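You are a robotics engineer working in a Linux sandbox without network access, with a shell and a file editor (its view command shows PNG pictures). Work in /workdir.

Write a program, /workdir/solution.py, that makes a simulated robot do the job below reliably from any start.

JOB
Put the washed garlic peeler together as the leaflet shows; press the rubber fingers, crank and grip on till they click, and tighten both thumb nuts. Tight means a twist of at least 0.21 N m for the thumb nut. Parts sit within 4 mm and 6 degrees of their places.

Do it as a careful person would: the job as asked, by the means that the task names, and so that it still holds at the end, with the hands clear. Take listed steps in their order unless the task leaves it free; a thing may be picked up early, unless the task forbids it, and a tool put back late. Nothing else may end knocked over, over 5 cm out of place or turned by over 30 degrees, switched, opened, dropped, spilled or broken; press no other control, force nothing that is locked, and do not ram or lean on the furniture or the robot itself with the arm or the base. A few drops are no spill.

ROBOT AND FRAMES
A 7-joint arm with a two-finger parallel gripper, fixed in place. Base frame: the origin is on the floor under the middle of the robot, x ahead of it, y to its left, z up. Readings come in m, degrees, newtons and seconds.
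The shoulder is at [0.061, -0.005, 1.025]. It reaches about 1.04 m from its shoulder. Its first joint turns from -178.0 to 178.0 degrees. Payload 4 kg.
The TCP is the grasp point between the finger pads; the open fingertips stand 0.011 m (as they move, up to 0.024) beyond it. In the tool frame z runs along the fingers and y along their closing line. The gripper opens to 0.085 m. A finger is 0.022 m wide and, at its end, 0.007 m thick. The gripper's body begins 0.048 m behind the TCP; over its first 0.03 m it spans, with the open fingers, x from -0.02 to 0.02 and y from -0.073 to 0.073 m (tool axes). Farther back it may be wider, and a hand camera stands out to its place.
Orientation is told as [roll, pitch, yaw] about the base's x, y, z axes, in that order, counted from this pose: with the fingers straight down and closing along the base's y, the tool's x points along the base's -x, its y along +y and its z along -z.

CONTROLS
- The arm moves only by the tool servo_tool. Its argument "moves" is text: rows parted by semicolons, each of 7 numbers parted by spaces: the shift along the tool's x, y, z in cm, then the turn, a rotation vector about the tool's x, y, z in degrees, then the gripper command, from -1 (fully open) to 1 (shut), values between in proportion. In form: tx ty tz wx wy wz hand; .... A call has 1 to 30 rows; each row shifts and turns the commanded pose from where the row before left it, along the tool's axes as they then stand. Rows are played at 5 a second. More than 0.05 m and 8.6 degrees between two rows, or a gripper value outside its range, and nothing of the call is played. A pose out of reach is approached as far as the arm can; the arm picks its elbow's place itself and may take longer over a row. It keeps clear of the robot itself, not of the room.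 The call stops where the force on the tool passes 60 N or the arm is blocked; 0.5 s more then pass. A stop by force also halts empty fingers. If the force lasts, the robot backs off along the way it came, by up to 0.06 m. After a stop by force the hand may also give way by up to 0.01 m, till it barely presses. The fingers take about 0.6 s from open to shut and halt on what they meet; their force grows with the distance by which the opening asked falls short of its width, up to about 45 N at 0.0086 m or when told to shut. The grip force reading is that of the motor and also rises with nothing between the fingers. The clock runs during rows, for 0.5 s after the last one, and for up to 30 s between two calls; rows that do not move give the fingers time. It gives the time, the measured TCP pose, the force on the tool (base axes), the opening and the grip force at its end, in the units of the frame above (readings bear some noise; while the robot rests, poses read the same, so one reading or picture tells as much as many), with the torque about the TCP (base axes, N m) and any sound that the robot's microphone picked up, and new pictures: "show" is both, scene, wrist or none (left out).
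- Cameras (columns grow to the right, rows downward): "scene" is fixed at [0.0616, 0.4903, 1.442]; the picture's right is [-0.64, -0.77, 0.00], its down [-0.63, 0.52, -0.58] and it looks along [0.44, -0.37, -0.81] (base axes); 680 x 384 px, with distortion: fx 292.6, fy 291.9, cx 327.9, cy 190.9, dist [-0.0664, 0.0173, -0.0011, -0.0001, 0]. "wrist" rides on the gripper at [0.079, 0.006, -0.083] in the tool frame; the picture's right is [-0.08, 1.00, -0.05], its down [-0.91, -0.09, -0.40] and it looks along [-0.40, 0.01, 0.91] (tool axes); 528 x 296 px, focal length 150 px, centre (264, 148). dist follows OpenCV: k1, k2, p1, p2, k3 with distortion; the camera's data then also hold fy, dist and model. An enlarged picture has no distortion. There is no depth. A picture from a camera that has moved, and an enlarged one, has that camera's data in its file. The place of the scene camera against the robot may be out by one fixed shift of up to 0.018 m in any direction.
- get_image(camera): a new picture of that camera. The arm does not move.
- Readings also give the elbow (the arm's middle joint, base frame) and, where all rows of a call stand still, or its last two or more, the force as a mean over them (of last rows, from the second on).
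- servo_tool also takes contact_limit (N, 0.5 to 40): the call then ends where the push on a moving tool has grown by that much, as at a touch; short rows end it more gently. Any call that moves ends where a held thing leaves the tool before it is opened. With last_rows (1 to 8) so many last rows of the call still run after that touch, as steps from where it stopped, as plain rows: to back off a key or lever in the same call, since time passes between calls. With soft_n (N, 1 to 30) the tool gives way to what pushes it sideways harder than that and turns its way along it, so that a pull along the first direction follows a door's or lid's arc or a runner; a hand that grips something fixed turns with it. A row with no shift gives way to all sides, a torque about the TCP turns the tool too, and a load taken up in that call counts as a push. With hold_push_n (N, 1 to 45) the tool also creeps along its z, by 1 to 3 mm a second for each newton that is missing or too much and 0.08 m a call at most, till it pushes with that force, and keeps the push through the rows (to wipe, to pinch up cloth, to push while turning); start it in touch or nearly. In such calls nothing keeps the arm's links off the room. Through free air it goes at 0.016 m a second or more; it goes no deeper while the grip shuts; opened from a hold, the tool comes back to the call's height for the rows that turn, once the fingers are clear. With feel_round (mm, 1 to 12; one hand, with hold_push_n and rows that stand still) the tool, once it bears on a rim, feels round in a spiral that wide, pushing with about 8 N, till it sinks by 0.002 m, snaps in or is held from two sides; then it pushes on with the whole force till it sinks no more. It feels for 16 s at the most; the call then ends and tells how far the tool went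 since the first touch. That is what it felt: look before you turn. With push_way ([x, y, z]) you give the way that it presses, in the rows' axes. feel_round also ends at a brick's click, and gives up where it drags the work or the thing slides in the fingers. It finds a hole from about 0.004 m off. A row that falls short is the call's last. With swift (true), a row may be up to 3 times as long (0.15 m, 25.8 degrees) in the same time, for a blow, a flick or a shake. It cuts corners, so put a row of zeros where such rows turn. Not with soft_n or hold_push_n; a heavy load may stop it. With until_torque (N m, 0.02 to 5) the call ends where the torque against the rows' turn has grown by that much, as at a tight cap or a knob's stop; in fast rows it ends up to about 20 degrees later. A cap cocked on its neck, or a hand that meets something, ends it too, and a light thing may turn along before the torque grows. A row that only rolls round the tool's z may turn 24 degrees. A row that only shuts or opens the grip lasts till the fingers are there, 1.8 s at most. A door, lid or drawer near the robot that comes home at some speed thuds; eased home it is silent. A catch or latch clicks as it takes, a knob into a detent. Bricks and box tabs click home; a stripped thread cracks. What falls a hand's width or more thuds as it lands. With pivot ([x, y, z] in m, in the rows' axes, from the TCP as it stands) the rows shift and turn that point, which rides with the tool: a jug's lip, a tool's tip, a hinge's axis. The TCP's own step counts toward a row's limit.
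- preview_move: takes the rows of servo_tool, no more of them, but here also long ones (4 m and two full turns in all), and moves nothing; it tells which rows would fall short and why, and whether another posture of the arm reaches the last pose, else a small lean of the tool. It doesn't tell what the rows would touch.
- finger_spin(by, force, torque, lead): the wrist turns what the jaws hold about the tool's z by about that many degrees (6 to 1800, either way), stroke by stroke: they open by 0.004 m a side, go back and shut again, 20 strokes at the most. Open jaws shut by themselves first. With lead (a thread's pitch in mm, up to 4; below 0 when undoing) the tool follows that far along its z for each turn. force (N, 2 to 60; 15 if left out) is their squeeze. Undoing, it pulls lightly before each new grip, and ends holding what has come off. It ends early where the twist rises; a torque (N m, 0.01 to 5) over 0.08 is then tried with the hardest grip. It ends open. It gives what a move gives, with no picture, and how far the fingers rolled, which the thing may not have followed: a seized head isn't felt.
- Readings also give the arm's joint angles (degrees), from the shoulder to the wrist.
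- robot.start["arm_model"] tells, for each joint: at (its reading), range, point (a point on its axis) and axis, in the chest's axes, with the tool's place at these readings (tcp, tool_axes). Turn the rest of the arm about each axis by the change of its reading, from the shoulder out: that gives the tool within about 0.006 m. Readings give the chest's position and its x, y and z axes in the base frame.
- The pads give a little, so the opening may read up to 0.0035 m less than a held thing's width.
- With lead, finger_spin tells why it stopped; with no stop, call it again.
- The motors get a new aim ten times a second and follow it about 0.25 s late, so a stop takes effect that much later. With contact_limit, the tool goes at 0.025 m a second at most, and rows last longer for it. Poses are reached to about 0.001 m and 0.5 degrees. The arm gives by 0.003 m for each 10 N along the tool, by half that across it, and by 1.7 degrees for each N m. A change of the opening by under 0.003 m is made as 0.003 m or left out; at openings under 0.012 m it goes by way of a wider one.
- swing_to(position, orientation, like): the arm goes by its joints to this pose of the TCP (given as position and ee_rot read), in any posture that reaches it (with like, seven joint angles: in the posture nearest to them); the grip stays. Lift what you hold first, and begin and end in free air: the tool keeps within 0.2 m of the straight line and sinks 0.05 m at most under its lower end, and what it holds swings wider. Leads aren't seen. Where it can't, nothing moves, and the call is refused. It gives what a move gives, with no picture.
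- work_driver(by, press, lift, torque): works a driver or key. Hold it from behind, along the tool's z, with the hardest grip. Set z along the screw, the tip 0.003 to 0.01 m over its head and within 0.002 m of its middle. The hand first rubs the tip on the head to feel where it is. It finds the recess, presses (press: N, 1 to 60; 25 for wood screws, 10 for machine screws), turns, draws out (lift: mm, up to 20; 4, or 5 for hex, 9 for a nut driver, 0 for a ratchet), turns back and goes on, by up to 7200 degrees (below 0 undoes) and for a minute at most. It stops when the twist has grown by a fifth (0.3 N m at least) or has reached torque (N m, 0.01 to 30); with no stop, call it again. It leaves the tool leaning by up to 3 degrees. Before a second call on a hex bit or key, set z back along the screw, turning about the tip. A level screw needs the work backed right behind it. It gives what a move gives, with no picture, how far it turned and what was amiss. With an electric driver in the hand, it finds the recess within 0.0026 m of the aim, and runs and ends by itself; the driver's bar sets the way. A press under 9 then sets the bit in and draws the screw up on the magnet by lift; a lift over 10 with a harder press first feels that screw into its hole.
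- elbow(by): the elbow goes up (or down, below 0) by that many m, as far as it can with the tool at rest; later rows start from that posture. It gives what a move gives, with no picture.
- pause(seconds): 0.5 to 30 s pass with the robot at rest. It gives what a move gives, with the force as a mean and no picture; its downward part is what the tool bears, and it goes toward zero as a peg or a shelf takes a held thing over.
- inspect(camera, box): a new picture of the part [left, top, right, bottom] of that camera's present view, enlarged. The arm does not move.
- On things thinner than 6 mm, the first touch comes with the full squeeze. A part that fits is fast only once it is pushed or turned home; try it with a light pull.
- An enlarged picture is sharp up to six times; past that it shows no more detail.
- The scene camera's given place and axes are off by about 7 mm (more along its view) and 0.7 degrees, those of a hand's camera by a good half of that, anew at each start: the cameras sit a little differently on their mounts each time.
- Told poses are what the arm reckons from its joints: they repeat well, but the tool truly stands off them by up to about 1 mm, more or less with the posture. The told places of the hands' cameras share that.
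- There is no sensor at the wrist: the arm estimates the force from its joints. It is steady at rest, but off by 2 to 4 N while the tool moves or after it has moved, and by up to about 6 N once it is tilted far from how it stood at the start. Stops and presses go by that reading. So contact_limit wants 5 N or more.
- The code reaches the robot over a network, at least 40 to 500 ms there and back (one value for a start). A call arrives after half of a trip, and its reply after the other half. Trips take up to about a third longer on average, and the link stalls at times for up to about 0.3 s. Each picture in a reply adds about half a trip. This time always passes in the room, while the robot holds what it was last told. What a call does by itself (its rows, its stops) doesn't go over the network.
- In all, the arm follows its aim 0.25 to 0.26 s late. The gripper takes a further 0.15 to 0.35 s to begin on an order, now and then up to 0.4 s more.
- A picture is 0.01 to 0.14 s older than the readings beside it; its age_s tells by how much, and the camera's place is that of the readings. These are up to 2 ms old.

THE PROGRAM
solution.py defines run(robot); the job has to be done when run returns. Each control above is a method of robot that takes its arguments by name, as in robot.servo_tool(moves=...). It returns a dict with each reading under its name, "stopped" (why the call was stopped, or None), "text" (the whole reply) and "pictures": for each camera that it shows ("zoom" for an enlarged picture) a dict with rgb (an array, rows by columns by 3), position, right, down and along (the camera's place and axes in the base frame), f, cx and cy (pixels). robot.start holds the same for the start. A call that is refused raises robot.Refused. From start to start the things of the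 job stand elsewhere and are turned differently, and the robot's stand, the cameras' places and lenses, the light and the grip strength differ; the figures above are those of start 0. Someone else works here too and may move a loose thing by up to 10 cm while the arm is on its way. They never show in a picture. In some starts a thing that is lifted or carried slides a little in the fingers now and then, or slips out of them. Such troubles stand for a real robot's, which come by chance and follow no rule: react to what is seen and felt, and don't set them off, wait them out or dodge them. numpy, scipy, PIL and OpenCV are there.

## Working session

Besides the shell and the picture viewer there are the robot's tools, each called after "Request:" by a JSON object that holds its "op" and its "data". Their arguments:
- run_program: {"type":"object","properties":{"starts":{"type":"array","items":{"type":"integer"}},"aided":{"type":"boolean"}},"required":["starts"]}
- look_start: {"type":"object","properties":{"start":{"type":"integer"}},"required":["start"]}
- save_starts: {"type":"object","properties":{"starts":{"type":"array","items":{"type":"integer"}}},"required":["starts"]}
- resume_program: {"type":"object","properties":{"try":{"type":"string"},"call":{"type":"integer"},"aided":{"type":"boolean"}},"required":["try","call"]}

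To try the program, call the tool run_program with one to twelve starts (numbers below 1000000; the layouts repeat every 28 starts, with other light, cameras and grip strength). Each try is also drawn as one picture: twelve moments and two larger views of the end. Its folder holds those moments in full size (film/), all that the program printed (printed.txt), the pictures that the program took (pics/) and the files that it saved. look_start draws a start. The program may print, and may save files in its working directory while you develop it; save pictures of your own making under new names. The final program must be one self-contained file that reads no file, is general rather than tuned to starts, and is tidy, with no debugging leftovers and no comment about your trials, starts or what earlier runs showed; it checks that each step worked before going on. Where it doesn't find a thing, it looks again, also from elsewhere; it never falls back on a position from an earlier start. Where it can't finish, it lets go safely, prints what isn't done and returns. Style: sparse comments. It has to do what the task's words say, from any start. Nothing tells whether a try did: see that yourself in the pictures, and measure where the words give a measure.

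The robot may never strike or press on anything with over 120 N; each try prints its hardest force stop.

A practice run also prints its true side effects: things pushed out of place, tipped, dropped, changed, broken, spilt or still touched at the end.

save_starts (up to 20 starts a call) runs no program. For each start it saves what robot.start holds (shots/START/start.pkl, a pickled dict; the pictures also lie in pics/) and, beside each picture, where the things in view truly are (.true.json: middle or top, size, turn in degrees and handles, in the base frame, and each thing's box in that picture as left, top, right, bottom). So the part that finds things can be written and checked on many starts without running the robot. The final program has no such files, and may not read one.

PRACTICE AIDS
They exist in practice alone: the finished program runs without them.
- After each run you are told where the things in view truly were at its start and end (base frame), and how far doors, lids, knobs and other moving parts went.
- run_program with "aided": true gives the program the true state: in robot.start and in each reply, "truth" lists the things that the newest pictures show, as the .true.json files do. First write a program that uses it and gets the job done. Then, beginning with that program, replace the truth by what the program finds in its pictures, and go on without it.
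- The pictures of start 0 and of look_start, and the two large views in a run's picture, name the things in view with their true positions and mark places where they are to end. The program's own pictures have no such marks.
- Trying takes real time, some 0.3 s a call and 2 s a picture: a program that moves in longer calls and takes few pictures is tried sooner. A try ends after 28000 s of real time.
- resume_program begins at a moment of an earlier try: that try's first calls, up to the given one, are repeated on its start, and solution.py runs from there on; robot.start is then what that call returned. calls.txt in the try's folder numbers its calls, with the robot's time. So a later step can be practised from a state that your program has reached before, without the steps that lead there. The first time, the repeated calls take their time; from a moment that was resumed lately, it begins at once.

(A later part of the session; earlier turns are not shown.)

```bash
cd /workdir && cat src/00_head* src/10_solids* src/20_parts*
```

```text
"""Puts the garlic peeler together with a wrist camera and a two-finger gripper."""
import re
from copy import copy
from dataclasses import dataclass, replace
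from functools import cache
from itertools import pairwise, product

import cv2
import numpy as np
from scipy import ndimage
from scipy.spatial import cKDTree
from scipy.spatial.transform import Rotation

X, Y, Z = np.eye(3)
MM = 1e-3


class Trouble(Exception):
    """A step didn't go as it should."""


def turn(vector):
    """Rotation matrix of a rotation vector in degrees."""
    return cv2.Rodrigues(np.radians(np.asarray(vector, float)))[0]


def turn_of(matrix):
    return Rotation.from_matrix(matrix).as_rotvec(degrees=True)


def norm(v):
    return np.linalg.norm(v, axis=-1)


def unit(v):
    return v / np.maximum(norm(v), 1e-12)[..., None]


def cross(a, b):
    (ax, ay, az), (bx, by, bz) = np.transpose(a), np.transpose(b)
    return np.array([ay * bz - az * by, az * bx - ax * bz, ax * by - ay * bx]).T


def heading(v):
    return np.degrees(np.arctan2(v[1], v[0]))


def level(angle):
    a = np.radians(angle)
    return np.stack([np.cos(a), np.sin(a), np.zeros_like(a)], -1)


def wrap(angle, period=360):
    return (angle + period / 2) % period - period / 2


def between(a, b):
    return np.degrees(np.arctan2(norm(cross(a, b)), np.sum(a * b, -1)))


def aligning(a, b):
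    """The shortest rotation that takes direction a to direction b."""
    axis = cross(a, b)
    return turn(unit(axis if norm(axis) > 1e-9 else cross(a, [0.6, 0.8, 0.1])) * between(a, b))


@dataclass(frozen=True, eq=False)
class Pose:
    p: np.ndarray
    R: np.ndarray

    def __matmul__(self, other):
        if isinstance(other, Pose):
            return Pose(self.p + self.R @ other.p, self.R @ other.R)
        return np.asarray(other) @ self.R.T + self.p

    @property
    def inv(self):
        return Pose(-self.R.T @ self.p, self.R.T)

    @property
    def axis(self):
        return self.R[:, 2]

    @property
    def yaw(self):
        return heading(self.R[:, 0])

    @property
    def tilt(self):
        return between(self.axis, Z)

    def moved(self, by):
        return Pose(self.p + by, self.R)


def upright(p, yaw=0.0):
    return Pose(np.asarray(p, float), turn(Z * yaw))


def about(point, angle, axis=Z):
    """The motion that turns things round an axis through a point."""
    return Pose(point, turn(axis * angle)) @ upright(-point)


# ---------------------------------------------------------------- solids

class Lathe:
    """A solid of revolution; its (radius, height) profile runs anticlockwise."""

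    def __init__(self, profile, at=(0, 0), scale=1.0):
        self.profile = np.array(profile, float) * scale
        self.at = np.array([*at, 0.0]) * scale
        self.a, self.b = self.profile, np.roll(self.profile, -1, 0)
        along = unit(self.b - self.a)
        self.normals = np.c_[along[:, 1], -along[:, 0]]

    def edges(self, eye, step):
        """Yields points, tangents, outward normals, and whether the surface turns away there."""
        eye = eye - self.at
        for k, ((r, h), (r2, h2)) in enumerate(zip(self.a, self.b)):
            before, after = self.normals[k - 1], self.normals[k]
            if r > 0:
                out = level(np.linspace(0, 360, max(16, int(6.3 * r / step)), endpoint=False))
                points = out * r + Z * h
                faces = [np.sum((out * n[0] + Z * n[1]) * (eye - points), 1) > 0 for n in (before, after)]
                rim = faces[0] ^ faces[1]
                keep = rim | (faces[0] & (before @ after < 0.5))
                mean = unit(before + after)
                yield ((points + self.at)[keep], cross(Z, out)[keep],
                       (out * mean[0] + Z * mean[1])[keep], rim[keep])
            if max(r, r2) > 0 and abs(after[0]) > 0.05:
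                cos = (r + (h - eye[2]) * after[1] / after[0]) / max(norm(eye[:2]), 1e-9)
                count = max(1, round(np.hypot(r2 - r, h2 - h) * norm(unit(eye)[:2]) / step))
                t = (np.arange(count)[:, None] + 0.5) / count
                for side in (-1, 1) if abs(cos) < 1 else ():
                    out = level(heading(eye) + side * np.degrees(np.arccos(cos)))
                    slant = out * (r2 - r) + Z * (h2 - h)
                    yield (self.at + out * r + Z * h + t * slant, np.tile(unit(slant), (count, 1)),
                           np.tile(out * after[0] + Z * after[1], (count, 1)), np.ones(count, bool))

    def crossings(self, points, ways):
        """Whether each line meets the solid ahead of its point, and behind it."""
        p, d = (points - self.at)[:, None], ways[:, None]
        (r, h), (dr, dh) = self.a.T, (self.b - self.a).T
        u, v = r * dh + dr * (p[..., 2] - h), dr * d[..., 2]
        a = dh ** 2 * np.sum(d[..., :2] ** 2, -1) - v ** 2
        b = dh ** 2 * np.sum(d[..., :2] * p[..., :2], -1) - u * v
        c = dh ** 2 * np.sum(p[..., :2] ** 2, -1) - u ** 2
        with np.errstate(all="ignore"):
            root = np.sqrt(np.where(dh == 0, 0, b * b - a * c))
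            t = np.stack([-b - root, -b + root]) / a
            radius = np.hypot(p[..., 0] + t * d[..., 0], p[..., 1] + t * d[..., 1])
            share = np.where(dh == 0, (radius - r) / dr, (p[..., 2] + t * d[..., 2] - h) / dh)
        hit = (share >= 0) & (share <= 1)
        return (hit & (t > 0)).any((0, 2)), (hit & (t < 0)).any((0, 2))

    def surface(self, step):
        rings = [ring for a, b in zip(self.a, self.b) for ring in spread(a, b, step)]
        return self.at + np.concatenate(
            [level(np.linspace(0, 360, 4 * int(1.6 * r / step) + 4, endpoint=False)) * r + Z * h for r, h in rings])


class Prism:
    """A convex outline, anticlockwise, drawn out from one height to another."""

    def __init__(self, outline, low, high, holes=(), scale=1.0):
        self.a = np.c_[np.array(outline, float), np.zeros(len(outline))] * scale
        self.low, self.high = low * scale, high * scale
        self.holes = np.array(holes, float).reshape(-1, 3) * scale
        sides = np.roll(self.a, -1, 0) - self.a
        self.along, self.marks = unit(sides), np.r_[0, np.cumsum(norm(sides))]
        self.normals = cross(self.along, Z)

    def edges(self, eye, step):
        run = np.arange(step / 2, self.marks[-1], step)
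        k = np.searchsorted(self.marks, run) - 1
        outline = self.a[k] + self.along[k] * (run - self.marks[k])[:, None]
        facing = np.sum(self.normals * (eye - self.a), 1) > 0
        for h, sign in (self.low, -1), (self.high, 1):
            cap = (eye[2] - h) * sign > 0
            keep = facing[k] | cap
            yield ((outline + Z * h)[keep], self.along[k][keep],
                   unit(self.normals[k] + Z * sign)[keep], (facing[k] ^ cap)[keep])
        heights = np.arange(self.low + step / 2, self.high, step)[:, None]
        for i in np.flatnonzero(facing ^ np.roll(facing, 1)):
            same = np.ones_like(heights)
            yield (self.a[i] + Z * heights, same * Z,
                   same * unit(self.normals[i] + self.normals[i - 1]), same[:, 0] > 0)
        for x, y, r in self.holes:
            out = level(np.linspace(0, 360, max(16, int(6.3 * r / step)), endpoint=False))
            yield out * r + [x, y, self.high], cross(Z, out), unit(Z - out), np.zeros(len(out), bool)

    def crossings(self, points, ways):
        normals = np.r_[self.normals, [Z, -Z]]
        offsets = np.r_[np.sum(self.normals * self.a, 1), self.high, -self.low]
        slope = ways @ normals.T + 1e-12
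        t = (offsets - points @ normals.T) / slope
        enter, leave = np.where(slope < 0, t, -np.inf).max(1), np.where(slope > 0, t, np.inf).min(1)
        return (enter < leave) & (leave > 0), (enter < leave) & (enter < 0)

    def surface(self, step):
        outline = np.concatenate([spread(a, b, step) for a, b in zip(self.a, np.roll(self.a, -1, 0))])
        face = grid(outline.min(0), outline.max(0), step).reshape(-1, 3)
        face = np.r_[outline, face[np.all(face @ self.normals.T < np.sum(self.normals * self.a, 1), 1)]]
        return np.concatenate([face + Z * self.high, *(outline + z for z in spread(Z * self.low, Z * self.high, step))])


def rectangle(x0, x1, y0, y1):
    return [(x0, y0), (x1, y0), (x1, y1), (x0, y1)]


def spread(a, b, step):
    return np.linspace(a, b, int(np.linalg.norm(b - a) / step) + 1, endpoint=False)


def grid(low, high, step, z=0.0):
    x, y = np.meshgrid(np.arange(low[0], high[0], step), np.arange(low[1], high[1], step))
    return np.dstack([x, y, np.full_like(x, z)])



# ---------------------------------------------------------------- the parts

# Colours are logarithms: brightness, red over green, blue over yellow; then how far each may stray.
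WOOD = (4.55, 0.26, -0.56), (0.6, 0.07, 0.2)
GREEN = (4.3, -0.4, -0.03), (0.5, 0.2, 0.25)
STEEL = (4.8, 0.06, -0.11), (0.8, 0.08, 0.15)
CREAM = (5.1, 0.07, -0.15), (0.4, 0.08, 0.15)
PAPER = (4.9, 0.07, -0.12), (0.6, 0.1, 0.15)
YELLOW = (4.65, 0.25, -1.2), (0.45, 0.12, 0.35)
BRASS = (4.25, 0.28, -1.05), (0.55, 0.13, 0.35)
RED = (4.2, 1.1, -0.7), (0.5, 0.35, 0.5)
BLUE = (4.25, -0.6, 0.77), (0.55, 0.35, 0.4)
BLACK = (3.8, 0.07, -0.1), (0.4, 0.1, 0.18)
BROWN = (4.0, 0.4, -0.5), (0.35, 0.14, 0.22)

# Measures in mm of a full-size peeler.
PLATE, PLATE_EDGE = rectangle(-99.6, 99.6, -69.65, 69.65), 12.4
RODS = [(84, 0), (-84, 0)]
PEGS = [tuple(level(a)[:2] * 38) for a in range(0, 360, 60)]
TUBE, CRANK_PIN = (0, -40), (58, 0)


@dataclass(eq=False)
class Kind:
    """A sort of part. The jaws span `width` at `handle`, which is also as low as the pads may go.

    It looks the same after a turn by `period`, can rest tipped by `tips`, and bears things at the height `deck`."""
    name: str
    colour: tuple
    solids: list
    handle: np.ndarray = None
    width: float = 0
    count: int = 1
    period: int = 0
    tips: tuple = (0,)
    deck: float = 0
    clear: bool = False

    def __post_init__(self):
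        self.points = np.concatenate([s.surface(4 * MM) for s in self.solids])
        low, high = self.points.min(0), self.points.max(0)
        self.middle, self.height = (low + high) / 2, high[2]
        self.radius = norm((self.points - self.middle)[:, :2]).max()

    def resting(self, R):
        """Its pose when it rests on the level in this attitude, with its middle over the origin."""
        return Pose(-np.r_[(R @ self.middle)[:2], (self.points @ R[2]).min()], R)


def make_kinds(scale):
    def lathe(*profile, at=(0, 0)):
        return Lathe(profile, at, scale)

    def pin(r, low, high, taper, at=(0, 0)):
        return lathe((0, low), (r, low), (r, high - 1.8), (r - taper, high), (0, high), at=at)

    def at(height, place=(0, 0)):
        return np.array([*place, height]) * scale

    circle = level(np.arange(0, 360, 7.5))[:, :2]
    ears = cv2.convexHull(np.float32(np.r_[circle * 66, circle * 14 + RODS[0], circle * 14 + RODS[1]]))[:, 0]
    small = (0, 90, 180)
    kinds = [
        Kind("base", GREEN, [Prism(PLATE, 0, PLATE_EDGE, scale=scale), pin(4, 14, 62, 1.25),
                             *(pin(4, 14, 115.3, 1, rod) for rod in RODS)], period=180, deck=14 * scale),
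        Kind("pan", STEEL, [lathe((4.55, 0), (66.5, 0), (66.5, 22), (64.3, 22), (64.3, 3), (9, 3), (9, 12), (4.55, 12))],
             at(4.7), 18 * scale, deck=3 * scale),
        Kind("collar", YELLOW, [lathe((4.55, 0), (11, 0), (11, 12), (5.5, 12), (4.55, 11))],
             at(2.2), 22 * scale, tips=(0, 90)),
        Kind("rotor", CREAM, [lathe((0, 0), (56, 0), (56, 4), (11, 4), (11, 40), (8.5, 43), (6, 43), (6, 95.7),
                                    (3.8, 95.7), (3.8, 104.8), (2.6, 106.7), (0, 106.7)),
                              *(pin(3.5, 4, 13, 0.7, peg) for peg in PEGS)],
             at(55), 12 * scale, period=60, deck=4 * scale),
        Kind("finger", BLUE, [lathe((0, 10), (3.5, 10), (3.5, 1), (4.8, 0), (7.9, 0), (7.9, 11.4), (7.45, 13), (7.45, 26.6), (5, 30), (0, 30))],
             at(9), 16 * scale, count=6, tips=(90, 0, 180)),
        Kind("drum", STEEL, [lathe((59, 0), (62.2, 0), (62.2, 75), (59, 75))], at(61, (0, 60.6)), 3.2 * scale,
             tips=(0, 90), clear=True),
        Kind("lid", CREAM, [Prism(ears, 0, 6, [(0, 0, 9.3), *((*rod, 4.65) for rod in RODS)], scale),
                            lathe((13.8, 6), (17.75, 6), (17.75, 24), (13.8, 24), at=TUBE)],
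             at(8, TUBE), 35.5 * scale, period=360, deck=6 * scale),
        Kind("bush", BRASS, [lathe((6.6, 0), (8.5, 0), (8.5, 6), (13, 6), (13, 17), (6.6, 17))],
             at(8), 26 * scale, tips=small),
        Kind("stopper", RED, [lathe((0, 0), (12.5, 0), (13.5, 1.5), (13.5, 11.7), (17, 11.7), (17, 22), (15, 24), (0, 24))],
             at(13.5), 34 * scale, tips=small),
        Kind("nut", BLACK, [lathe((4.25, 0), (8, 0), (8, 3), (13.65, 3), (13.65, 14), (4.25, 14))],
             at(4), 27.8 * scale, count=2, tips=small),
        Kind("crank", STEEL, [lathe((0, 0), (11, 0), (11, 18.2), (9, 20), (0, 20)),
                              Prism(rectangle(0, 58, -6.8, 6.8), 0, 5.7, scale=scale),
                              lathe((0, 0), (11, 0), (11, 6.4), (0, 6.4), at=CRANK_PIN), pin(3.75, 6.4, 17.2, 1, CRANK_PIN)],
             at(7), 22 * scale, period=360, tips=small),
        Kind("grip", BROWN, [lathe((0, 0), (9, 0), (9, 11.5), (13, 18.3), (13, 30), (8, 35), (0, 35))],
             at(14), 26 * scale, tips=(90, 0, 180)),
    ]
    return {kind.name: kind for kind in kinds}


def leaflet_kind(width):
    return Kind("leaflet", PAPER, [Prism(rectangle(-width / 2, width / 2, 0, 0.715 * width), -2 * MM, 0)])


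@dataclass(eq=False)
class Thing:
    kind: Kind
    pose: Pose
    score: float = 0
    tries: int = 0
    sure: bool = False

    @property
    def middle(self):
        return self.pose @ self.kind.middle

    @property
    def points(self):
        return self.pose @ self.kind.points

    @property
    def lying(self):
        return 45 < self.pose.tilt < 135

    def carried(self, motion):
        return replace(self, pose=motion @ self.pose)

    def turned(self, angle):
        return self.carried(about(self.middle, angle))

    def upended(self):
        return self.carried(about(self.middle, 180, X))


def carried(things, motion):
    return [thing.carried(motion) for thing in things]
```

```bash
cd /workdir && cat src/30_view* src/40_arm*
```

```text
# ---------------------------------------------------------------- pictures

def tones_of(rgb):
    return cv2.transform(rgb, np.array([[1 / 3, 1 / 3, 1 / 3, 15], [1.5, -1.5, 0, 0], [-0.6, -0.6, 1.2, 0]]))


def hues_of(rgb):
    return np.log(rgb + 8) @ np.float32([[1 / 3, 1, -0.5], [1 / 3, -1, -0.5], [1 / 3, 0, 1]])


def edge_field(tones, floor):
    """Per pixel, the edge's direction as a doubled angle; its length nears 1 on a plain edge."""
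    dy, dx = np.gradient(tones, axis=(0, 1)) / tones[..., :1]
    xx, yy, xy = (np.einsum("ijk,ijk->ij", a, b) for a, b in [(dx, dx), (dy, dy), (dx, dy)])
    floor = max(4 * np.median((xx + yy)[::4, ::4]), floor ** 2)
    return np.dstack([xx - yy, 2 * xy]) / (xx + yy + np.float32(floor))[..., None]


class View:
    """A picture with its camera."""

    def __init__(self, picture, mount_error=None):
        axes = np.c_[picture["right"], picture["down"], picture["along"]]
        self.told = Pose(np.array(picture["position"], float), Rotation.from_matrix(axes).as_matrix())
        self.camera = self.told @ mount_error if mount_error else self.told
        self.rgb = cv2.GaussianBlur(np.float32(picture["rgb"]), (0, 0), 0.7)
        self.tones = tones_of(self.rgb)
        self.f, self.centre = picture["f"], np.array([picture["cx"], picture["cy"]]) - 0.5
        self.size = np.array(self.rgb.shape[1::-1])
        self.tool, self.width, self.hand, self.fields = None, None, [], {}

    def edge_field(self, blur):
        if blur not in self.fields:
            self.fields[blur] = edge_field(cv2.GaussianBlur(self.tones, (0, 0), blur), 0.02 / blur)
        return self.fields[blur]

    def project(self, points, camera=None):
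        q = (camera or self.camera).inv @ points
        return self.centre + self.f * q[..., :2] / np.maximum(q[..., 2:], 1e-4)

    def rays(self, pixels):
        q = (np.asarray(pixels) - self.centre) / self.f
        return np.concatenate([q, np.ones_like(q[..., :1])], -1) @ self.camera.R.T

    def on_plane(self, pixels, z):
        rays = self.rays(pixels)
        return self.camera.p + rays * ((z - self.camera.p[2]) / np.minimum(rays[..., 2:], -1e-3))

    def shows(self, pixels, margin=3):
        return np.all((pixels >= margin) & (pixels < self.size - 1 - margin), -1)

    def sees(self, points, things=()):
        """Which points are in the picture, and hidden neither by the hand nor by one of the things."""
        seen, ways = self.shows(self.project(points)), unit(self.camera.p - points)
        for thing in [*things, *self.hand]:
            near = norm(cross(thing.middle - points, ways)) < np.hypot(thing.kind.radius, thing.kind.height / 2)
            for solid in thing.kind.solids if near.any() and not thing.kind.clear else ():
                near &= seen
                seen[near] = ~solid.crossings(thing.pose.inv @ points[near], ways[near] @ thing.pose.R)[0]
        return seen

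    def pixel_size(self, point):
        return max((self.camera.inv @ point)[2], 0.03) / self.f

    def from_above(self, corner, cell, shape):
        """The picture laid flat on a level grid, and where it covers that grid."""
        lens = np.array([[self.f, 0, self.centre[0]], [0, self.f, self.centre[1]], Z])
        warp = lens @ self.camera.R.T @ np.c_[X * cell, Y * cell, corner - self.camera.p]
        flags = cv2.INTER_LINEAR | cv2.WARP_INVERSE_MAP
        inner = np.pad(np.ones(self.size[::-1] - 4, np.float32), 2)
        return (cv2.warpPerspective(self.rgb, warp, shape[::-1], flags=flags, borderMode=cv2.BORDER_REPLICATE),
                cv2.warpPerspective(inner, warp, shape[::-1], flags=flags))

    def sample(self, image, pixels):
        pixels = np.asarray(pixels, np.float32)
        return cv2.remap(image, pixels[..., 0], pixels[..., 1], cv2.INTER_LINEAR, borderMode=cv2.BORDER_REPLICATE)


@dataclass
class Contour:
    """The visible edges of a shape: points in its own frame, their pixels and outward normals."""
    points: np.ndarray
    pixels: np.ndarray
    normals: np.ndarray
    outer: np.ndarray

    def __getitem__(self, keep):
        return Contour(self.points[keep], self.pixels[keep], self.normals[keep], self.outer[keep])

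    def __len__(self):
        return len(self.points)

    def lonely(self, gap=3.5):
        """Which points have no second edge running close beside them."""
        pairs = cKDTree(self.pixels).query_pairs(gap + 0.5, output_type="ndarray")
        (a, b), (m, n) = self.pixels[pairs.T], self.normals[pairs.T]
        across = abs(np.sum((a - b) * m, 1))
        beside = (across > 0.8) & (norm(a - b) ** 2 - across ** 2 < 4) & (abs(np.sum(m * n, 1)) > 0.9)
        return ~np.isin(np.arange(len(self)), pairs[beside])


def contour(view, solids, pose, blockers=(), spacing=3.0):
    eye = pose.inv @ view.camera.p
    step = spacing * view.pixel_size(pose.p)
    points, tangents, normals, rim = (
        np.concatenate(c) for c in zip(*(e for s in solids for e in s.edges(eye, step))))
    pixels = view.project(pose @ points)
    lifted = points + normals * 0.12 * MM
    seen, ways = view.shows(pixels), unit(eye - lifted)
    for solid in solids:
        ahead, behind = solid.crossings(lifted, ways)
        seen &= ~ahead
        rim &= ~behind & ~ahead
    if blockers is not None:
        seen[seen] = view.sees(pose @ (lifted + ways * 0.5 * MM)[seen], blockers)
    along = unit(view.project(pose @ (points + tangents * 1e-5)) - pixels)
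    across = np.c_[along[:, 1], -along[:, 0]]
    across[np.sum(across * (view.project(pose @ lifted) - pixels), 1) < 0] *= -1
    return Contour(points, pixels, across, rim)[seen]


def outline(view, things, blockers=()):
    """The plain edges of some things, with their points in the base frame."""
    parts = []
    for thing in things:
        others = [other for other in [*things, *blockers] if other is not thing]
        line = contour(view, thing.kind.solids, thing.pose, others)
        parts.append((thing.pose @ line.points, line.pixels, line.normals, line.outer))
    line = Contour(*map(np.concatenate, zip(*parts)))
    return line[line.outer | line.lonely()]


def agreement(view, line, shifts, blur):
    """How well the picture's edges run along the contour, for each shift of it and each point."""
    nx, ny = line.normals.T
    field = view.sample(view.edge_field(blur), line.pixels + shifts[:, None])
    return field[..., 0] * (nx * nx - ny * ny) + field[..., 1] * 2 * nx * ny


def best_shift(view, line, reach):
    stride = 1 + int(reach / 14)
    steps = np.arange(-(reach // stride), reach // stride + 1) * stride
    shifts = np.dstack(np.meshgrid(steps, steps)).reshape(-1, 2)
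    scores = agreement(view, line[::1 + len(line) // 160], shifts, 0.4 + 0.6 * stride).mean(1)
    best = np.argmax(scores - 0.03 * norm(shifts) / reach)
    return shifts[best], scores[best]


def find_edges(view, line, reach):
    """For each contour point: how far out along its normal the likeliest edge lies, and how plain it is."""
    t = np.arange(-reach - 1.5, reach + 1.75, 0.5)
    side = np.c_[-line.normals[:, 1], line.normals[:, 0]][:, None]
    grid = line.pixels[:, None] + line.normals[:, None] * t[:, None]
    tones = sum(view.sample(view.tones, grid + side * k) for k in (-1.3, 0, 1.3)) / 3
    slope = norm(ndimage.gaussian_filter1d(tones, 1.2, axis=1, order=1, mode="nearest"))
    slope *= 2 / tones[..., 0].mean(1, keepdims=True)
    left, mid, right, t = slope[:, 2:-4], slope[:, 3:-3], slope[:, 4:-2], t[3:-3]
    worth = np.where((mid >= left) & (mid > right), np.sqrt(mid), 0) * np.exp(-(t / reach) ** 2)
    rows, best = np.arange(len(mid)), worth.argmax(1)
    left, mid, right = left[rows, best], mid[rows, best], right[rows, best]
    offset = t[best] + 0.25 * np.clip((right - left) / np.maximum(2 * mid - left - right, 1e-9), -1, 1)
    return offset, np.clip((mid - 0.012) / 0.04, 0, 1) * (worth[rows, best] > 0)


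def solve(misses, x, weights, width, prior):
    """A few robust Gauss-Newton steps; prior holds the weights that keep x near zero."""
    x = np.array(x, float)
    miss = misses(x)
    slopes = np.stack([(misses(x + e * 1e-3) - miss) / 1e-3 for e in np.eye(len(x))], 1)
    step = np.zeros_like(x)
    for _ in range(5):
        w = weights / (1 + ((miss + slopes @ step) / width) ** 2) ** 2
        step = -np.linalg.solve(slopes.T @ (slopes * w[:, None]) + np.diag(prior), slopes.T @ (w * miss) + prior * x)
    return x + step


def fit(views, things, frame, play, slide=0.0, blockers=()):
    """The motion that lays the edges of the things, as one body, on those in the pictures.

    play: by how many mm and degrees they are likely to be off, along and about the frame's axes."""
    def motion_of(x):
        return frame @ Pose(x[:3] * MM, turn(x[3:])) @ frame.inv

    def misses(x):
        change = motion_of(x) @ motion.inv
        return np.concatenate([np.sum(line.normals * (view.project(change @ line.points) - found), 1)
                               for view, line, found, _ in seen])

    x = np.zeros(6)
    for stage, reach in enumerate([6, 4, 3, 2, 2] if slide else [3, 2]):
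        seen, motion = [], motion_of(x)
        for view in views:
            size = view.pixel_size(frame.p)
            line = outline(view, [thing.carried(motion) for thing in things], blockers)
            if len(line) < 8:
                continue
            if stage == 0 and slide > 2 * size:
                line.pixels += best_shift(view, line, int(slide / size))[0]
            offset, weight = find_edges(view, line, np.clip(4 * MM / size, 2, reach))
            weight *= np.where(line.outer, 1, 0.5) * min(1, 150 / len(line))
            seen.append((view, line, line.pixels + line.normals * offset[:, None], weight))
        if seen:
            x = solve(misses, x, np.concatenate([s[-1] for s in seen]), reach / 2, 1 / (np.square(play) + 1e-6))
    return motion_of(x)


# ---------------------------------------------------------------- the arm

WIDEST = 85 * MM
SHORTEST, MOST_BENT, MOST_SWIVEL = 0.29, 101, 50
MAST, FARTHEST_LEFT = (-0.106, 0.17), 106  # the robot's mast as seen from the shoulder, and the bearing that it leaves free


def fingertip(width):
    """How far the fingertips stand beyond the TCP at this opening."""
    half = width / MM / 2
    return (np.sqrt(57.15 ** 2 - (half - 4.9) ** 2) - 31.85 + 0.018 * half) * MM


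def pointing_down(yaw):
    return turn(Z * yaw) @ np.diag([1.0, -1.0, -1.0])


def blend(a, b, share):
    return Pose(a.p + (b.p - a.p) * share, a.R @ turn(turn_of(a.R.T @ b.R) * share))


def line(a, b, step=0.048):
    count = int(max(norm(b.p - a.p) / step, norm(turn_of(a.R.T @ b.R)) / 8.5)) + 1
    return [blend(a, b, (k + 1) / count) for k in range(count)]


class Arm:
    def __init__(self, robot):
        self.robot, self.sounds = robot, ""
        model, start = robot.start["arm_model"], robot.start
        chest = Pose(np.array(start["chest position"]), np.array(start["chest axes"]).T)
        joints, tcp = chest @ model["point"], chest @ model["tcp"]
        self.shoulder = np.r_[joints[0, :2], joints[1, 2]]
        self.upper, self.fore, self.hand = norm(np.diff([joints[1], joints[3], joints[5], tcp], axis=0))
        self.longest = self.upper + self.fore - 5 * MM
        self.read(start)
        self.aim, self.opening = self.pose, WIDEST
        self.first_pose = Pose(tcp, Rotation.from_matrix(chest.R @ np.array(model["tool_axes"]).T).as_matrix())

    def read(self, reply):
        rotation = Rotation.from_euler("xyz", reply["ee_rot"], degrees=True).as_matrix()
        self.pose = Pose(np.array(reply["position"]), rotation @ pointing_down(180))
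        self.reply, self.width, self.joints = reply, reply["grip_width"], reply["joint angles"]
        self.force, self.elbow = np.array(reply["force"]), np.array(reply["elbow"])
        self.sounds += str(reply.get("heard", ""))
        return reply["stopped"] or ("out of reach" in reply["text"] and "out of reach")

    def command(self, control, **arguments):
        """Runs a control that moves the tool by itself; tells why it stopped, if it did."""
        stop = self.read(getattr(self.robot, control)(**arguments))
        self.aim = self.pose
        return stop

    def rows(self, poses):
        grip = np.clip(1 - 2 * self.opening / WIDEST, -1, 1)
        steps = [a.inv @ b for a, b in zip([self.aim, *poses], poses)]
        return "; ".join(" ".join(f"{v:.4f}" for v in [*s.p * 100, *turn_of(s.R), grip]) for s in steps)

    def follow(self, poses, **options):
        for first in range(0, len(poses), 30):
            part = poses[first:first + 30]
            stop = self.command("servo_tool", moves=self.rows(part), **options)
            if stop:
                return stop
            if norm(self.pose.p - part[-1].p) < 1.5 * MM:
                self.aim = blend(part[-1], self.pose, 0.3)
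        return None

    def go(self, goal, step=0.048, **options):
        return self.follow(line(self.aim, goal, step), **options)

    def feel_to(self, goal, force=8, careful=0.0):
        """Goes till it touches: slowly over the first, careful stretch and over the last few millimetres."""
        length = norm(goal.p - self.aim.p) + 1e-9
        first = blend(self.aim, goal, min(1, careful / length))
        last = blend(self.aim, goal, min(1, max(careful, length - 5 * MM) / length))
        poses = line(self.aim, first, 2 * MM) + line(first, last, 5 * MM) + line(last, goal, 2 * MM)
        return self.follow(poses, contact_limit=force)

    def grip(self, opening):
        self.opening = opening
        self.follow([self.aim])

    def bearing(self, point):
        return heading(point - self.shoulder)

    def wrist(self, pose):
        return pose.p - pose.axis * self.hand - self.shoulder

    def posture(self, pose):
        """With the elbow as high as the mast lets it be: the span to the wrist, its bend and roll, the elbow's swivel."""
        wrist = self.wrist(pose)
        span, along = norm(wrist), unit(wrist)
        corner = np.arccos(np.clip((span ** 2 + self.fore ** 2 - self.upper ** 2) / (2 * span * self.fore), -1, 1))
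        for swivel in range(0, 75, 3):
            side = turn(along * swivel) @ unit(cross(Z, wrist))
            forearm = turn(side * np.degrees(corner)) @ along
            if min(heading(wrist), heading(wrist - forearm * self.fore)) < FARTHEST_LEFT:
                break
        roll = heading([pose.axis @ cross(side, forearm), pose.axis @ side])
        return span, between(forearm, pose.axis), abs(roll), swivel

    def strain(self, pose):
        """Below 1 where the arm holds the pose clear of its joints' limits and of its own body."""
        span, bend, roll, swivel = self.posture(pose)
        awkward, wrist = min(0.7, max((35 - bend) / 35, (roll - 70) / 70)), self.wrist(pose)[:2]
        return max(awkward, swivel / MOST_SWIVEL, (span - self.longest + 0.055) / 0.055, (SHORTEST + 0.045 - span) / 0.045,
                   (bend - MOST_BENT + 15) / 15, (0.26 - norm(wrist)) / 0.08, (0.18 - norm(wrist - MAST)) / 0.07)

    def eased(self, pose):
        """The pose, leant as far as the arm needs to reach it."""
        out = level(self.bearing(pose.p))
        for _ in range(70):
            span, bend, _, swivel = self.posture(pose)
            if swivel > MOST_SWIVEL or norm(self.wrist(pose)[:2] - MAST) < 0.11:
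                axis = out
            elif span < SHORTEST:
                axis = cross(Z, out)
            elif span > self.longest or bend > MOST_BENT:
                axis = cross(out, Z)
            else:
                break
            pose = Pose(pose.p, turn(axis) @ pose.R)
        return pose

    def attitude(self, pose):
        """The tool's lean and its spin, both counted from the arm's own bearing."""
        axes = turn(-Z * self.bearing(pose.p)) @ pose.R
        lean = aligning(-Z, axes[:, 2])
        return np.r_[turn_of(lean), heading((lean.T @ axes)[:, 0])]

    def crossing(self, goal, height):
        """Poses from above the tool to above the goal, with the last joint kept off its stops."""
        first, last = self.attitude(self.aim), self.attitude(goal)
        first[3] = self.joints[6] + wrap(first[3] - self.joints[6])
        a, b = (np.r_[q.p[:2], max(q.p[2], height)] - self.shoulder for q in (self.aim, goal))
        swing = norm(last - first + [0, 0, 0, wrap(heading(b) - heading(a))])
        poses = []
        for t in np.linspace(0, 1, int(max(norm(b - a) / 0.042, swing / 7.5)) + 2):
            p, attitude = a + (b - a) * t, first + (last - first) * t
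            p[:2] *= max(1, min(0.32, norm(a[:2]) * (1 - t) + norm(b[:2]) * t) / norm(p[:2]))
            axes = turn(Z * heading(p)) @ turn(attitude[:3]) @ pointing_down(attitude[3])
            poses.append(Pose(p + self.shoulder, axes))
        return poses

    def glide(self, *stations):
        """Goes through free air from station to station, leaning the tool where the arm needs that."""
        poses = [self.eased(q) for a, b in pairwise([self.aim, *stations]) for q in line(a, b)]
        moves = [(a, b) for a, b in pairwise([self.aim, *poses]) if norm(a.p - b.p) > 1e-5 or not np.allclose(a.R, b.R)]
        return self.follow([q for a, b in moves for q in line(a, b, 0.049)] + poses[-1:])

    def retrace(self, stations):
        reached = np.argmin([norm(q.p - self.pose.p) + norm(turn_of(q.R.T @ self.pose.R)) / 200 for q in stations])
        self.glide(*stations[max(reached - 1, 0)::-1])

    def lift_elbow(self):
        """Wide turns of the tool swing the elbow out, where it comes near the work and the joints' limits."""
        along = unit(self.wrist(self.pose))
        if between(cross(along, self.elbow - self.shoulder), cross(along, Z)) > 20:
            self.command("elbow", by=0.4)

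    def untangle(self, bearing, height):
        """Swings into the plain elbow-up posture if the arm has left it."""
        for radius in 0.5, 0.45, 0.54:
            _, pitch, twist, _, roll, bend, _ = self.joints
            if pitch > -15 and abs(twist) < 110 and abs(roll) < 130 and bend > 0:
                return
            home = Pose(np.r_[(self.shoulder + level(bearing) * radius)[:2], height], pointing_down(bearing))
            self.glide(*self.crossing(home, height), home)
            try:
                self.command("swing_to", position=home.p.tolist(), orientation=[0, 0, float(wrap(bearing + 180))],
                             like=[float(bearing), 25, 0, 65, 0, 90, 0])
            except self.robot.Refused:
                continue
```

```bash
cd /workdir && cat src/50_eyes* src/55_find*
```

```text
# ---------------------------------------------------------------- the hand and its camera

def hand_boxes(width):
    """The gripper as boxes (x, y and z ranges in the tool frame); the two pads come first."""
    y, tip = width / MM / 2, fingertip(width) / MM
    halves = [[(-11, 11), (y, y + 7), (tip - 38, tip)],
              [(-8, 8), (y + 7, y + 14), (tip - 38, tip - 6)],
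              [(-18, 18), (y + 1, y + 15), (tip - 56, tip - 38)],
              [(-14, 14), (y + 7, y + 31), (-48, tip - 50)],
              [(-20, 20), (0, 58 + 0.36 * y), (-80, -46)]]
    boxes = [[x, sorted(np.multiply(span, side)), z] for x, span, z in halves for side in (1, -1)]
    return MM * np.array(boxes + [[(-38, 38), (-55, 55), (-110, -78)], [(-53, 95), (-25, 25), (-125, -80)],
                                  [(-47, 78), (-47, 47), (-190, -110)], [(-48, 48), (-48, 48), (-330, -190)]])


def corners(boxes):
    return np.array([[x, y, z] for xs, ys, zs in boxes for x in xs for y in ys for z in zs])


def lowest(boxes, tool):
    return tool.p[2] + (boxes * tool.R[2][:, None]).min(2).sum(1).min()


def gaps(boxes, tool, cloud, far=0.025):
    """For each box, how far it stays from the nearest point."""
    points = tool.inv @ cloud[cloud[:, 2] > lowest(boxes, tool) - far]
    for k in 1, 0, 2:
        points = points[(points[:, k] > boxes[:, k].min() - far) & (points[:, k] < boxes[:, k].max() + far)]
    out = np.maximum(0, np.maximum(boxes[..., 0] - points[:, None], points[:, None] - boxes[..., 1]))
    return np.sqrt(np.einsum("ijk,ijk->ij", out, out).min(0, initial=far ** 2))


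@cache
def jaws_kind(millimetres):
    boxes = hand_boxes(millimetres * MM)[:10] + [-1.2 * MM, 1.2 * MM]
    return Kind("jaws", BLACK, [Prism(rectangle(*x, *y), *z) for x, y, z in boxes])


def pad_solids(width):
    """The two pads with their rounded ends, in the frame PAD_FRAME of the tool."""
    y, tip = width / MM / 2 + 0.14, fingertip(width) / MM
    corner = level(np.linspace(0, 90, 7))[:, :2] * 5 + [6, tip - 5]
    outline = np.r_[[[11, tip - 37]], corner, (corner * [-1, 1])[::-1], [[-11, tip - 37]]]
    return [Prism(outline, y, y + 6.55, scale=MM), Prism(outline, -y - 6.55, -y, scale=MM)]


PAD_FRAME = Pose(np.zeros(3), np.c_[X, Z, -Y])


def find_plate(view, table):
    """The green base plate's rough pose, or None."""
    r, g, b = cv2.GaussianBlur(view.rgb, (0, 0), 0.8).transpose(2, 0, 1)
    green = (g - r) / (r + g + b + 30) * (g > 0.9 * b)
    best, pose = 0.6, None
    for limit in 0.0, 0.03, 0.07, 0.12:
        for border in cv2.findContours(np.uint8(green > limit), cv2.RETR_LIST, cv2.CHAIN_APPROX_NONE)[0]:
            if len(border) < 40:
                continue
            points = np.float32(view.on_plane(border[:, 0], table + PLATE_EDGE * MM)[:, :2])
            middle, sides, angle = cv2.minAreaRect(points)
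            short, long = np.sort(sides) + 1e-6
            score = cv2.contourArea(points) / short / long - abs(np.log(long / 0.19)) - abs(np.log(short / 0.134))
            if score > best:
                best, pose = score, upright([*middle, table], angle + 90 * (sides[1] > sides[0]))
    return pose


def calibrate(plate_views, pad_views, base):
    """Fits the camera's seat on the hand, the plate's pose and the size of the parts, all together."""
    def unpack(x):
        return Pose(x[:3] * MM, turn(x[3:6])), upright(base.p + x[6:9] * MM, base.yaw + x[9]), (0.96 + x[10] / 100) * MM

    def misses(x):
        error, pose, scale = unpack(x)
        out = []
        for view, points, normals, found, _ in seen:
            places = view.tool @ (PAD_FRAME @ points) if view in pad_views else pose @ (points * scale)
            out.append(np.sum(normals * (view.project(places, view.told @ error) - found), 1))
        return np.concatenate(out)

    x = np.zeros(11)
    for stage, (slide, reach) in enumerate([(60, 14), (20, 8), (0, 4), (0, 2), (20, 5), (8, 3), (0, 2.5), (0, 2)]):
        error, pose, scale = unpack(x)
        seen = []
        for view in plate_views + pad_views * (stage >= 4):
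            view.camera = view.told @ error
            if view in pad_views:
                line = contour(view, pad_solids(view.width), view.tool @ PAD_FRAME, blockers=None)
                _, along, across = line.points.T - [[0], [fingertip(view.width)], [0]]
                line = line[line.outer & (along > -30 * MM) & ((abs(across) < view.width / 2 + 2 * MM) | (along > -9 * MM))]
                points = line.points
            else:
                line = contour(view, [Prism(PLATE, 0, PLATE_EDGE, scale=scale)], pose, spacing=5)
                line = line[line.outer & (line.points[:, 2] > 0.99 * PLATE_EDGE * scale)]
                points = line.points / scale
            if len(line) < 20:
                continue
            if slide:
                line.pixels += best_shift(view, line, slide)[0]
            offset, weight = find_edges(view, line, reach)
            seen.append((view, points, line.normals, line.pixels + line.normals * offset[:, None], weight))
        if len(seen) < 3:
            raise Trouble("the base isn't seen well enough")
        x = solve(misses, x, np.concatenate([s[-1] for s in seen]), reach / 2, [0.05] * 3 + [3] * 3 + [1e-3] * 5)
    return *unpack(x), np.mean(abs(misses(x)) < 1)


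class Eyes:
    def __init__(self, robot, arm):
        self.robot, self.arm = robot, arm
        self.lens = View(robot.start["pictures"]["wrist"])
        self.mount, self.error = arm.first_pose.inv @ self.lens.told, upright([0, 0, 0])

    def with_hand(self, view, tool):
        view.tool, view.width = tool, self.arm.width
        view.hand = [Thing(jaws_kind(round(view.width / MM)), tool)]
        return view

    def imagine(self, tool):
        """What the camera would cover with the tool at this pose."""
        view = copy(self.lens)
        view.camera = tool @ self.mount @ self.error
        return self.with_hand(view, tool)

    def zoom(self, box):
        reply = self.robot.inspect(camera="wrist", box=[int(v) for v in box])
        view = View(reply["pictures"]["zoom"], self.error)
        return self.with_hand(view, view.told @ self.mount.inv)

    def overview(self):
        return self.zoom(np.tile(self.lens.size, 2) * [0.197, 0, 0.803, 0.61])

    def look(self, points, margin=0.012):
        view = self.imagine(self.arm.pose)
        pixels, pad = view.project(points), margin / view.pixel_size(points.mean(0))
        low = np.clip(pixels.min(0) - pad, 0, view.size - 30)
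        return self.zoom([*low, *np.clip(pixels.max(0) + pad + 1, low + 30, view.size)])


# ---------------------------------------------------------------- finding things

CELL = 2 * MM
SMALL, BIG = 0.03, 0.047


def correlate(image, kernel):
    return cv2.filter2D(image, -1, np.float32(kernel), borderType=cv2.BORDER_CONSTANT)


def plainness(view, line, size):
    blur = 0.5 if size > 0.9 * MM else 1.0 if size > 0.35 * MM else 1.6
    return agreement(view, line, np.zeros((1, 2)), blur)[0] if len(line) else np.zeros(0)


def turn_on_shaft(view, things, blockers):
    """How the rotor with its fingers, or the crank, has turned since it was last seen."""
    first, *others = things
    telling = replace(first, kind=replace(first.kind, solids=first.kind.solids[1:]))
    size = view.pixel_size(first.pose.p)

    def support(angle):
        line = outline(view, [thing.carried(about(first.pose.p, angle)) for thing in [telling, *others]], blockers)
        return plainness(view, line, size).sum() / (len(line) + 20)

    rough = max(np.arange(-30, 30, 1.5), key=support)
    angles = rough + np.arange(0, 360, first.kind.period)
    return about(first.pose.p, max(angles, key=lambda angle: support(angle) - 0.02 * (angle != rough)))


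@cache
def stencils(kind, tip):
    """How the resting part looks from above: its outline's height and, by yaw, its edges and its fill."""
    points = kind.resting(turn(X * tip)) @ np.concatenate([s.surface(0.7 * MM) for s in kind.solids])
    half = 2 * int(norm(points[:, :2]).max() / CELL) + 14
    tops = np.zeros((2 * half + 1,) * 2, np.float32)
    np.maximum.at(tops, tuple(np.round(points[:, 1::-1] / MM).astype(int).T + half), points[:, 2] + 1e-6)
    shape = ndimage.binary_closing(tops > 0)
    result = []
    for yaw in spread(0, 180, min(24, 0.6 / kind.radius)) if tip or kind.period >= 180 else [0]:
        turned = cv2.warpAffine(np.float32(shape), cv2.getRotationMatrix2D((half, half), -yaw, 1), shape.shape)
        fill = cv2.GaussianBlur(turned, (0, 0), 1.2)[::2, ::2]
        dy, dx = np.gradient(fill)
        edge = np.hypot(dx, dy) + 1e-9
        around = ndimage.binary_dilation(fill > 0.5, iterations=5) & (fill < 0.02)
        result.append((yaw, (dx * dx - dy * dy) / edge / edge.sum(), 2 * dx * dy / edge / edge.sum(),
                       fill / fill.sum() - around / around.sum()))
    return np.median(tops[shape ^ ndimage.binary_erosion(shape)]), result


def openness(views, thing, blockers):
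    """1 if some picture would show most of the thing, and less the more of it is hidden in all of them."""
    shares = [view.sees(thing.points[::7], blockers).mean() for view in views]
    view = views[np.argmax(shares)]
    line = outline(view, [thing])
    return min(1, 0.45 + max(shares) * view.sees(line.points[line.outer], blockers).sum() / (line.outer.sum() + 1))


def attitudes(thing):
    """Yields poses round the thing's middle that cover the ways in which it may have come to rest."""
    kind = thing.kind
    step = 30 if kind.radius < BIG or kind.clear else 12
    for tilt in range(0, max(48, *kind.tips) + 1, step):
        count = 2 * round(170 / step * np.sin(np.radians(tilt))) or 1
        for side, half in product(np.linspace(0, 360, count, endpoint=False), range(1 + (kind.period == 360))):
            R = turn(Z * (thing.pose.yaw + 180 * half)) @ turn(level(side) * tilt)
            if not kind.period or R[:, 0] @ level(thing.pose.yaw + 180 * half) > 0.8:
                yield Pose(thing.middle - R @ kind.middle, R)


class Finder:
    """Finds and judges parts by their edges, and by their colour in the light that falls on the table."""

    def __init__(self, views, base):
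        ring = base.p + level(np.arange(0, 360, 3.0)) * np.array([0.13, 0.15, 0.17])[:, None, None]
        rgb = [view.sample(view.rgb, view.project(ring))[view.shows(view.project(ring))] for view in views]
        self.cast = np.median(hues_of(np.concatenate(rgb)), 0) - WOOD[0]

    def likeness(self, hues, colour):
        mean, stray = np.float32(colour)
        mean += self.cast * (1 if colour is WOOD else np.array([0.5, 0.7, 0.25]))
        off = (hues - mean) / stray
        return 1 / (1 + (np.einsum("...k,...k", off, off) / 5) ** 2)

    def rate(self, views, thing, blockers=(), on_table=False):
        """From 0 to 1, how plainly the pictures show the thing where it is said to be."""
        points = thing.points[::1 + len(thing.kind.points) // 150]
        scores, weights = [], []
        for view in views:
            seen = view.sees(points, blockers)
            line = outline(view, [thing], blockers) if seen.any() else []
            if len(line) < 8:
                continue
            size = view.pixel_size(thing.middle)
            score = max(0, np.average(plainness(view, line, size), weights=0.4 + line.outer))
            inside = hues_of(view.sample(view.rgb, view.project(points[seen])[None]))
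            score *= min(1, 0.3 + 0.3 * thing.kind.clear + self.likeness(inside, thing.kind.colour).mean())
            if on_table and line.outer.any():
                outside = view.sample(view.rgb, (line.pixels + line.normals * 9 * MM / size)[None, line.outer])
                score *= min(1, 0.4 + 1.5 * self.likeness(hues_of(outside), WOOD).mean())
            scores.append(score)
            weights.append(seen.mean() ** 2 / size)
        return np.average(scores, weights=weights) if scores else 0

    def candidates(self, views, kinds, area, z, blockers=(), every_way=False, on_table=True):
        """The likeliest places of such parts on a level surface, best first."""
        cells = grid(area.min(0), area.max(0), CELL, z)
        masks = [np.kron(view.sees(cells[::4, ::4].reshape(-1, 3) + Z * 0.01, blockers).reshape(cells[::4, ::4].shape[:2]),
                         np.ones((4, 4), np.float32))[:len(cells), :cells.shape[1]] for view in views]
        found = []
        for kind, tip in [(k, t) for k in kinds for t in k.tips[:None if every_way else 1]]:
            height, shapes = stencils(kind, tip)
            layers, weight = np.zeros((*cells.shape[:2], 4), np.float32), np.full(cells.shape[:2], 0.5, np.float32)
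            for view, mask in zip(views, masks):
                rgb, shown = view.from_above(cells[0, 0] + Z * height, CELL, mask.shape)
                like, wood = (self.likeness(hues_of(rgb), colour) for colour in (kind.colour, WOOD))
                layers += (mask * shown)[..., None] * np.dstack([edge_field(tones_of(rgb), 0.035), like * (1 - wood ** 2), wood])
                weight += mask * shown
            *layers, wood = (layers / weight[..., None]).transpose(2, 0, 1)
            best, yaws = np.full_like(wood, -1), np.zeros_like(wood)
            for yaw, *kernels in shapes:
                score = sum(correlate(layer, kernel) for layer, kernel in zip(layers, kernels))
                yaws[score > best] = yaw
                best = np.maximum(best, score)
            if on_table:
                best *= np.minimum(1, 4 * cv2.blur(wood, (len(shapes[0][1]) + 10,) * 2))
            for _ in range(kind.count + 2 + 3 // len(kinds)):
                peak = np.unravel_index(best.argmax(), best.shape)
                thing = Thing(kind, upright(cells[peak], yaws[peak]) @ kind.resting(turn(X * tip)))
                cv2.circle(best, tuple(map(int, peak[::-1])), int(kind.radius / CELL) // 2 + 6, -1, -1)
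                found.append(self.settle(views, thing, blockers, on_table=on_table))
        return sorted(found, key=lambda thing: -thing.score)

    def settle(self, views, thing, blockers=(), slide=0.0, on_table=True):
        """Fits a resting thing to the pictures, both ways round if it has two ends."""
        views = [view for view in views if view.shows(view.project(thing.middle), -20)]
        play = [10, 10, 0.3 if on_table else 0.6, 0, 0.5 * thing.lying, 15 * bool(thing.lying or thing.kind.period)]

        def fitted(start, slide):
            frame = upright(start.middle, heading(start.pose.axis))
            result = start.carried(fit(views, [start], frame, play, slide, blockers))
            return replace(result, score=self.rate(views, result, blockers, on_table))

        thing = fitted(thing, slide)
        if thing.lying or thing.kind.period == 360:
            other = fitted(thing.turned(180), min(slide, 4 * MM))
            if other.score > thing.score + 0.05 * (thing.sure and thing.kind.period > 0):
                return other
        return thing

    def resolve(self, views, thing, blockers, table):
        """Fits a thing that may lie any way up, and on anything, to pictures from several sides."""
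        def fitted(start, slide):
            result = start.carried(fit(views, [start], upright(start.middle), [15, 15, 25, 20, 20, 20], slide, blockers))
            sunk = max(0, table - 2 * MM - result.points[:, 2].min())
            return replace(result, score=self.rate(views, result, blockers) * openness(views, result, blockers) - sunk / 0.025)

        found = sorted((fitted(replace(thing, pose=pose), 0.02) for pose in attitudes(thing)), key=lambda t: -t.score)
        chance = np.random.default_rng(0)
        for k in range(24):
            rough = found[k % 4]
            jolt = Pose(rough.middle + chance.normal(size=3) * MM, turn(chance.normal(size=3) * 0.2 / rough.kind.radius))
            found[k % 4] = max(rough, fitted(rough.carried(jolt @ upright(-rough.middle)), 6 * MM), key=lambda t: t.score)
        return max(found, key=lambda t: t.score)

    def leaflet(self, views, shoulder, bearing, table):
        """The leaning board: paper within its edges and table beside them."""
        lean = Pose(np.zeros(3), turn(X * 60))
        hues = [hues_of(view.rgb) for view in views]
        papers = [self.likeness(h, PAPER) - self.likeness(h, WOOD) for h in hues]
        run = np.linspace(0.04, 0.96, 8)[:, None]
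        edge = lean @ np.r_[(run - 0.5) * X, run * Y * 0.4 - X / 2, run * Y * 0.4 + X / 2]
        out = lean @ np.repeat([-Y, -X, X], len(run), 0)

        def scores(guesses, gap):
            x, y, yaw, width = guesses.T[..., None, None]
            total, count = 0, 30
            local = np.concatenate([edge * width - out * gap, edge * width + out * gap], 1)
            along, back = level(yaw[..., 0]), level(yaw[..., 0] + 90)
            points = x * X + y * Y + local[..., :1] * along + local[..., 1:2] * back + (local[..., 2:] + table) * Z
            for view, paper in zip(views, papers):
                pixels = view.project(points)
                inner, outer = np.split(view.sample(paper, pixels), 2, 1)
                shown = np.logical_and(*np.split(view.shows(pixels), 2, 1))
                total, count = total + ((inner - outer) * shown).sum(1), count + shown.sum(1)
            return total / count

        r, a, yaw = (v.ravel() for v in np.meshgrid(np.arange(0.45, 1.0, 0.025), bearing + np.arange(-50, 50, 2.5),
                                                    np.arange(-60, 61, 8)))
        guesses = np.c_[(shoulder + level(a) * r[:, None])[:, :2], a + yaw - 90, np.full_like(r, 0.42)]
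        chance = np.random.default_rng(0)
        for gap in 0.025, 0.02, 0.014, 0.01, 0.007, 0.005, 0.004:
            best = guesses[np.argsort(-scores(guesses, gap))[:20]]
            guesses = np.repeat(best, 60, 0) + chance.normal(size=(1200, 4)) * [0.5, 0.5, 130, 0.5] * gap
            guesses[:, 3] = np.clip(guesses[:, 3], 0.36, 0.48)
        x, y, yaw, width = best[0]
        return Thing(leaflet_kind(width), upright([x, y, table], yaw) @ lean, scores(best[:1], 0.006)[0])


def overlap(a, b):
    """Whether two things claim the same place; a small one may well lie on or in a big one."""
    small, big = sorted([a.kind.radius, b.kind.radius])
    return norm((a.middle - b.middle)[:2]) < 0.7 * max(big, 20 * MM) and (small > SMALL or big < BIG)
```

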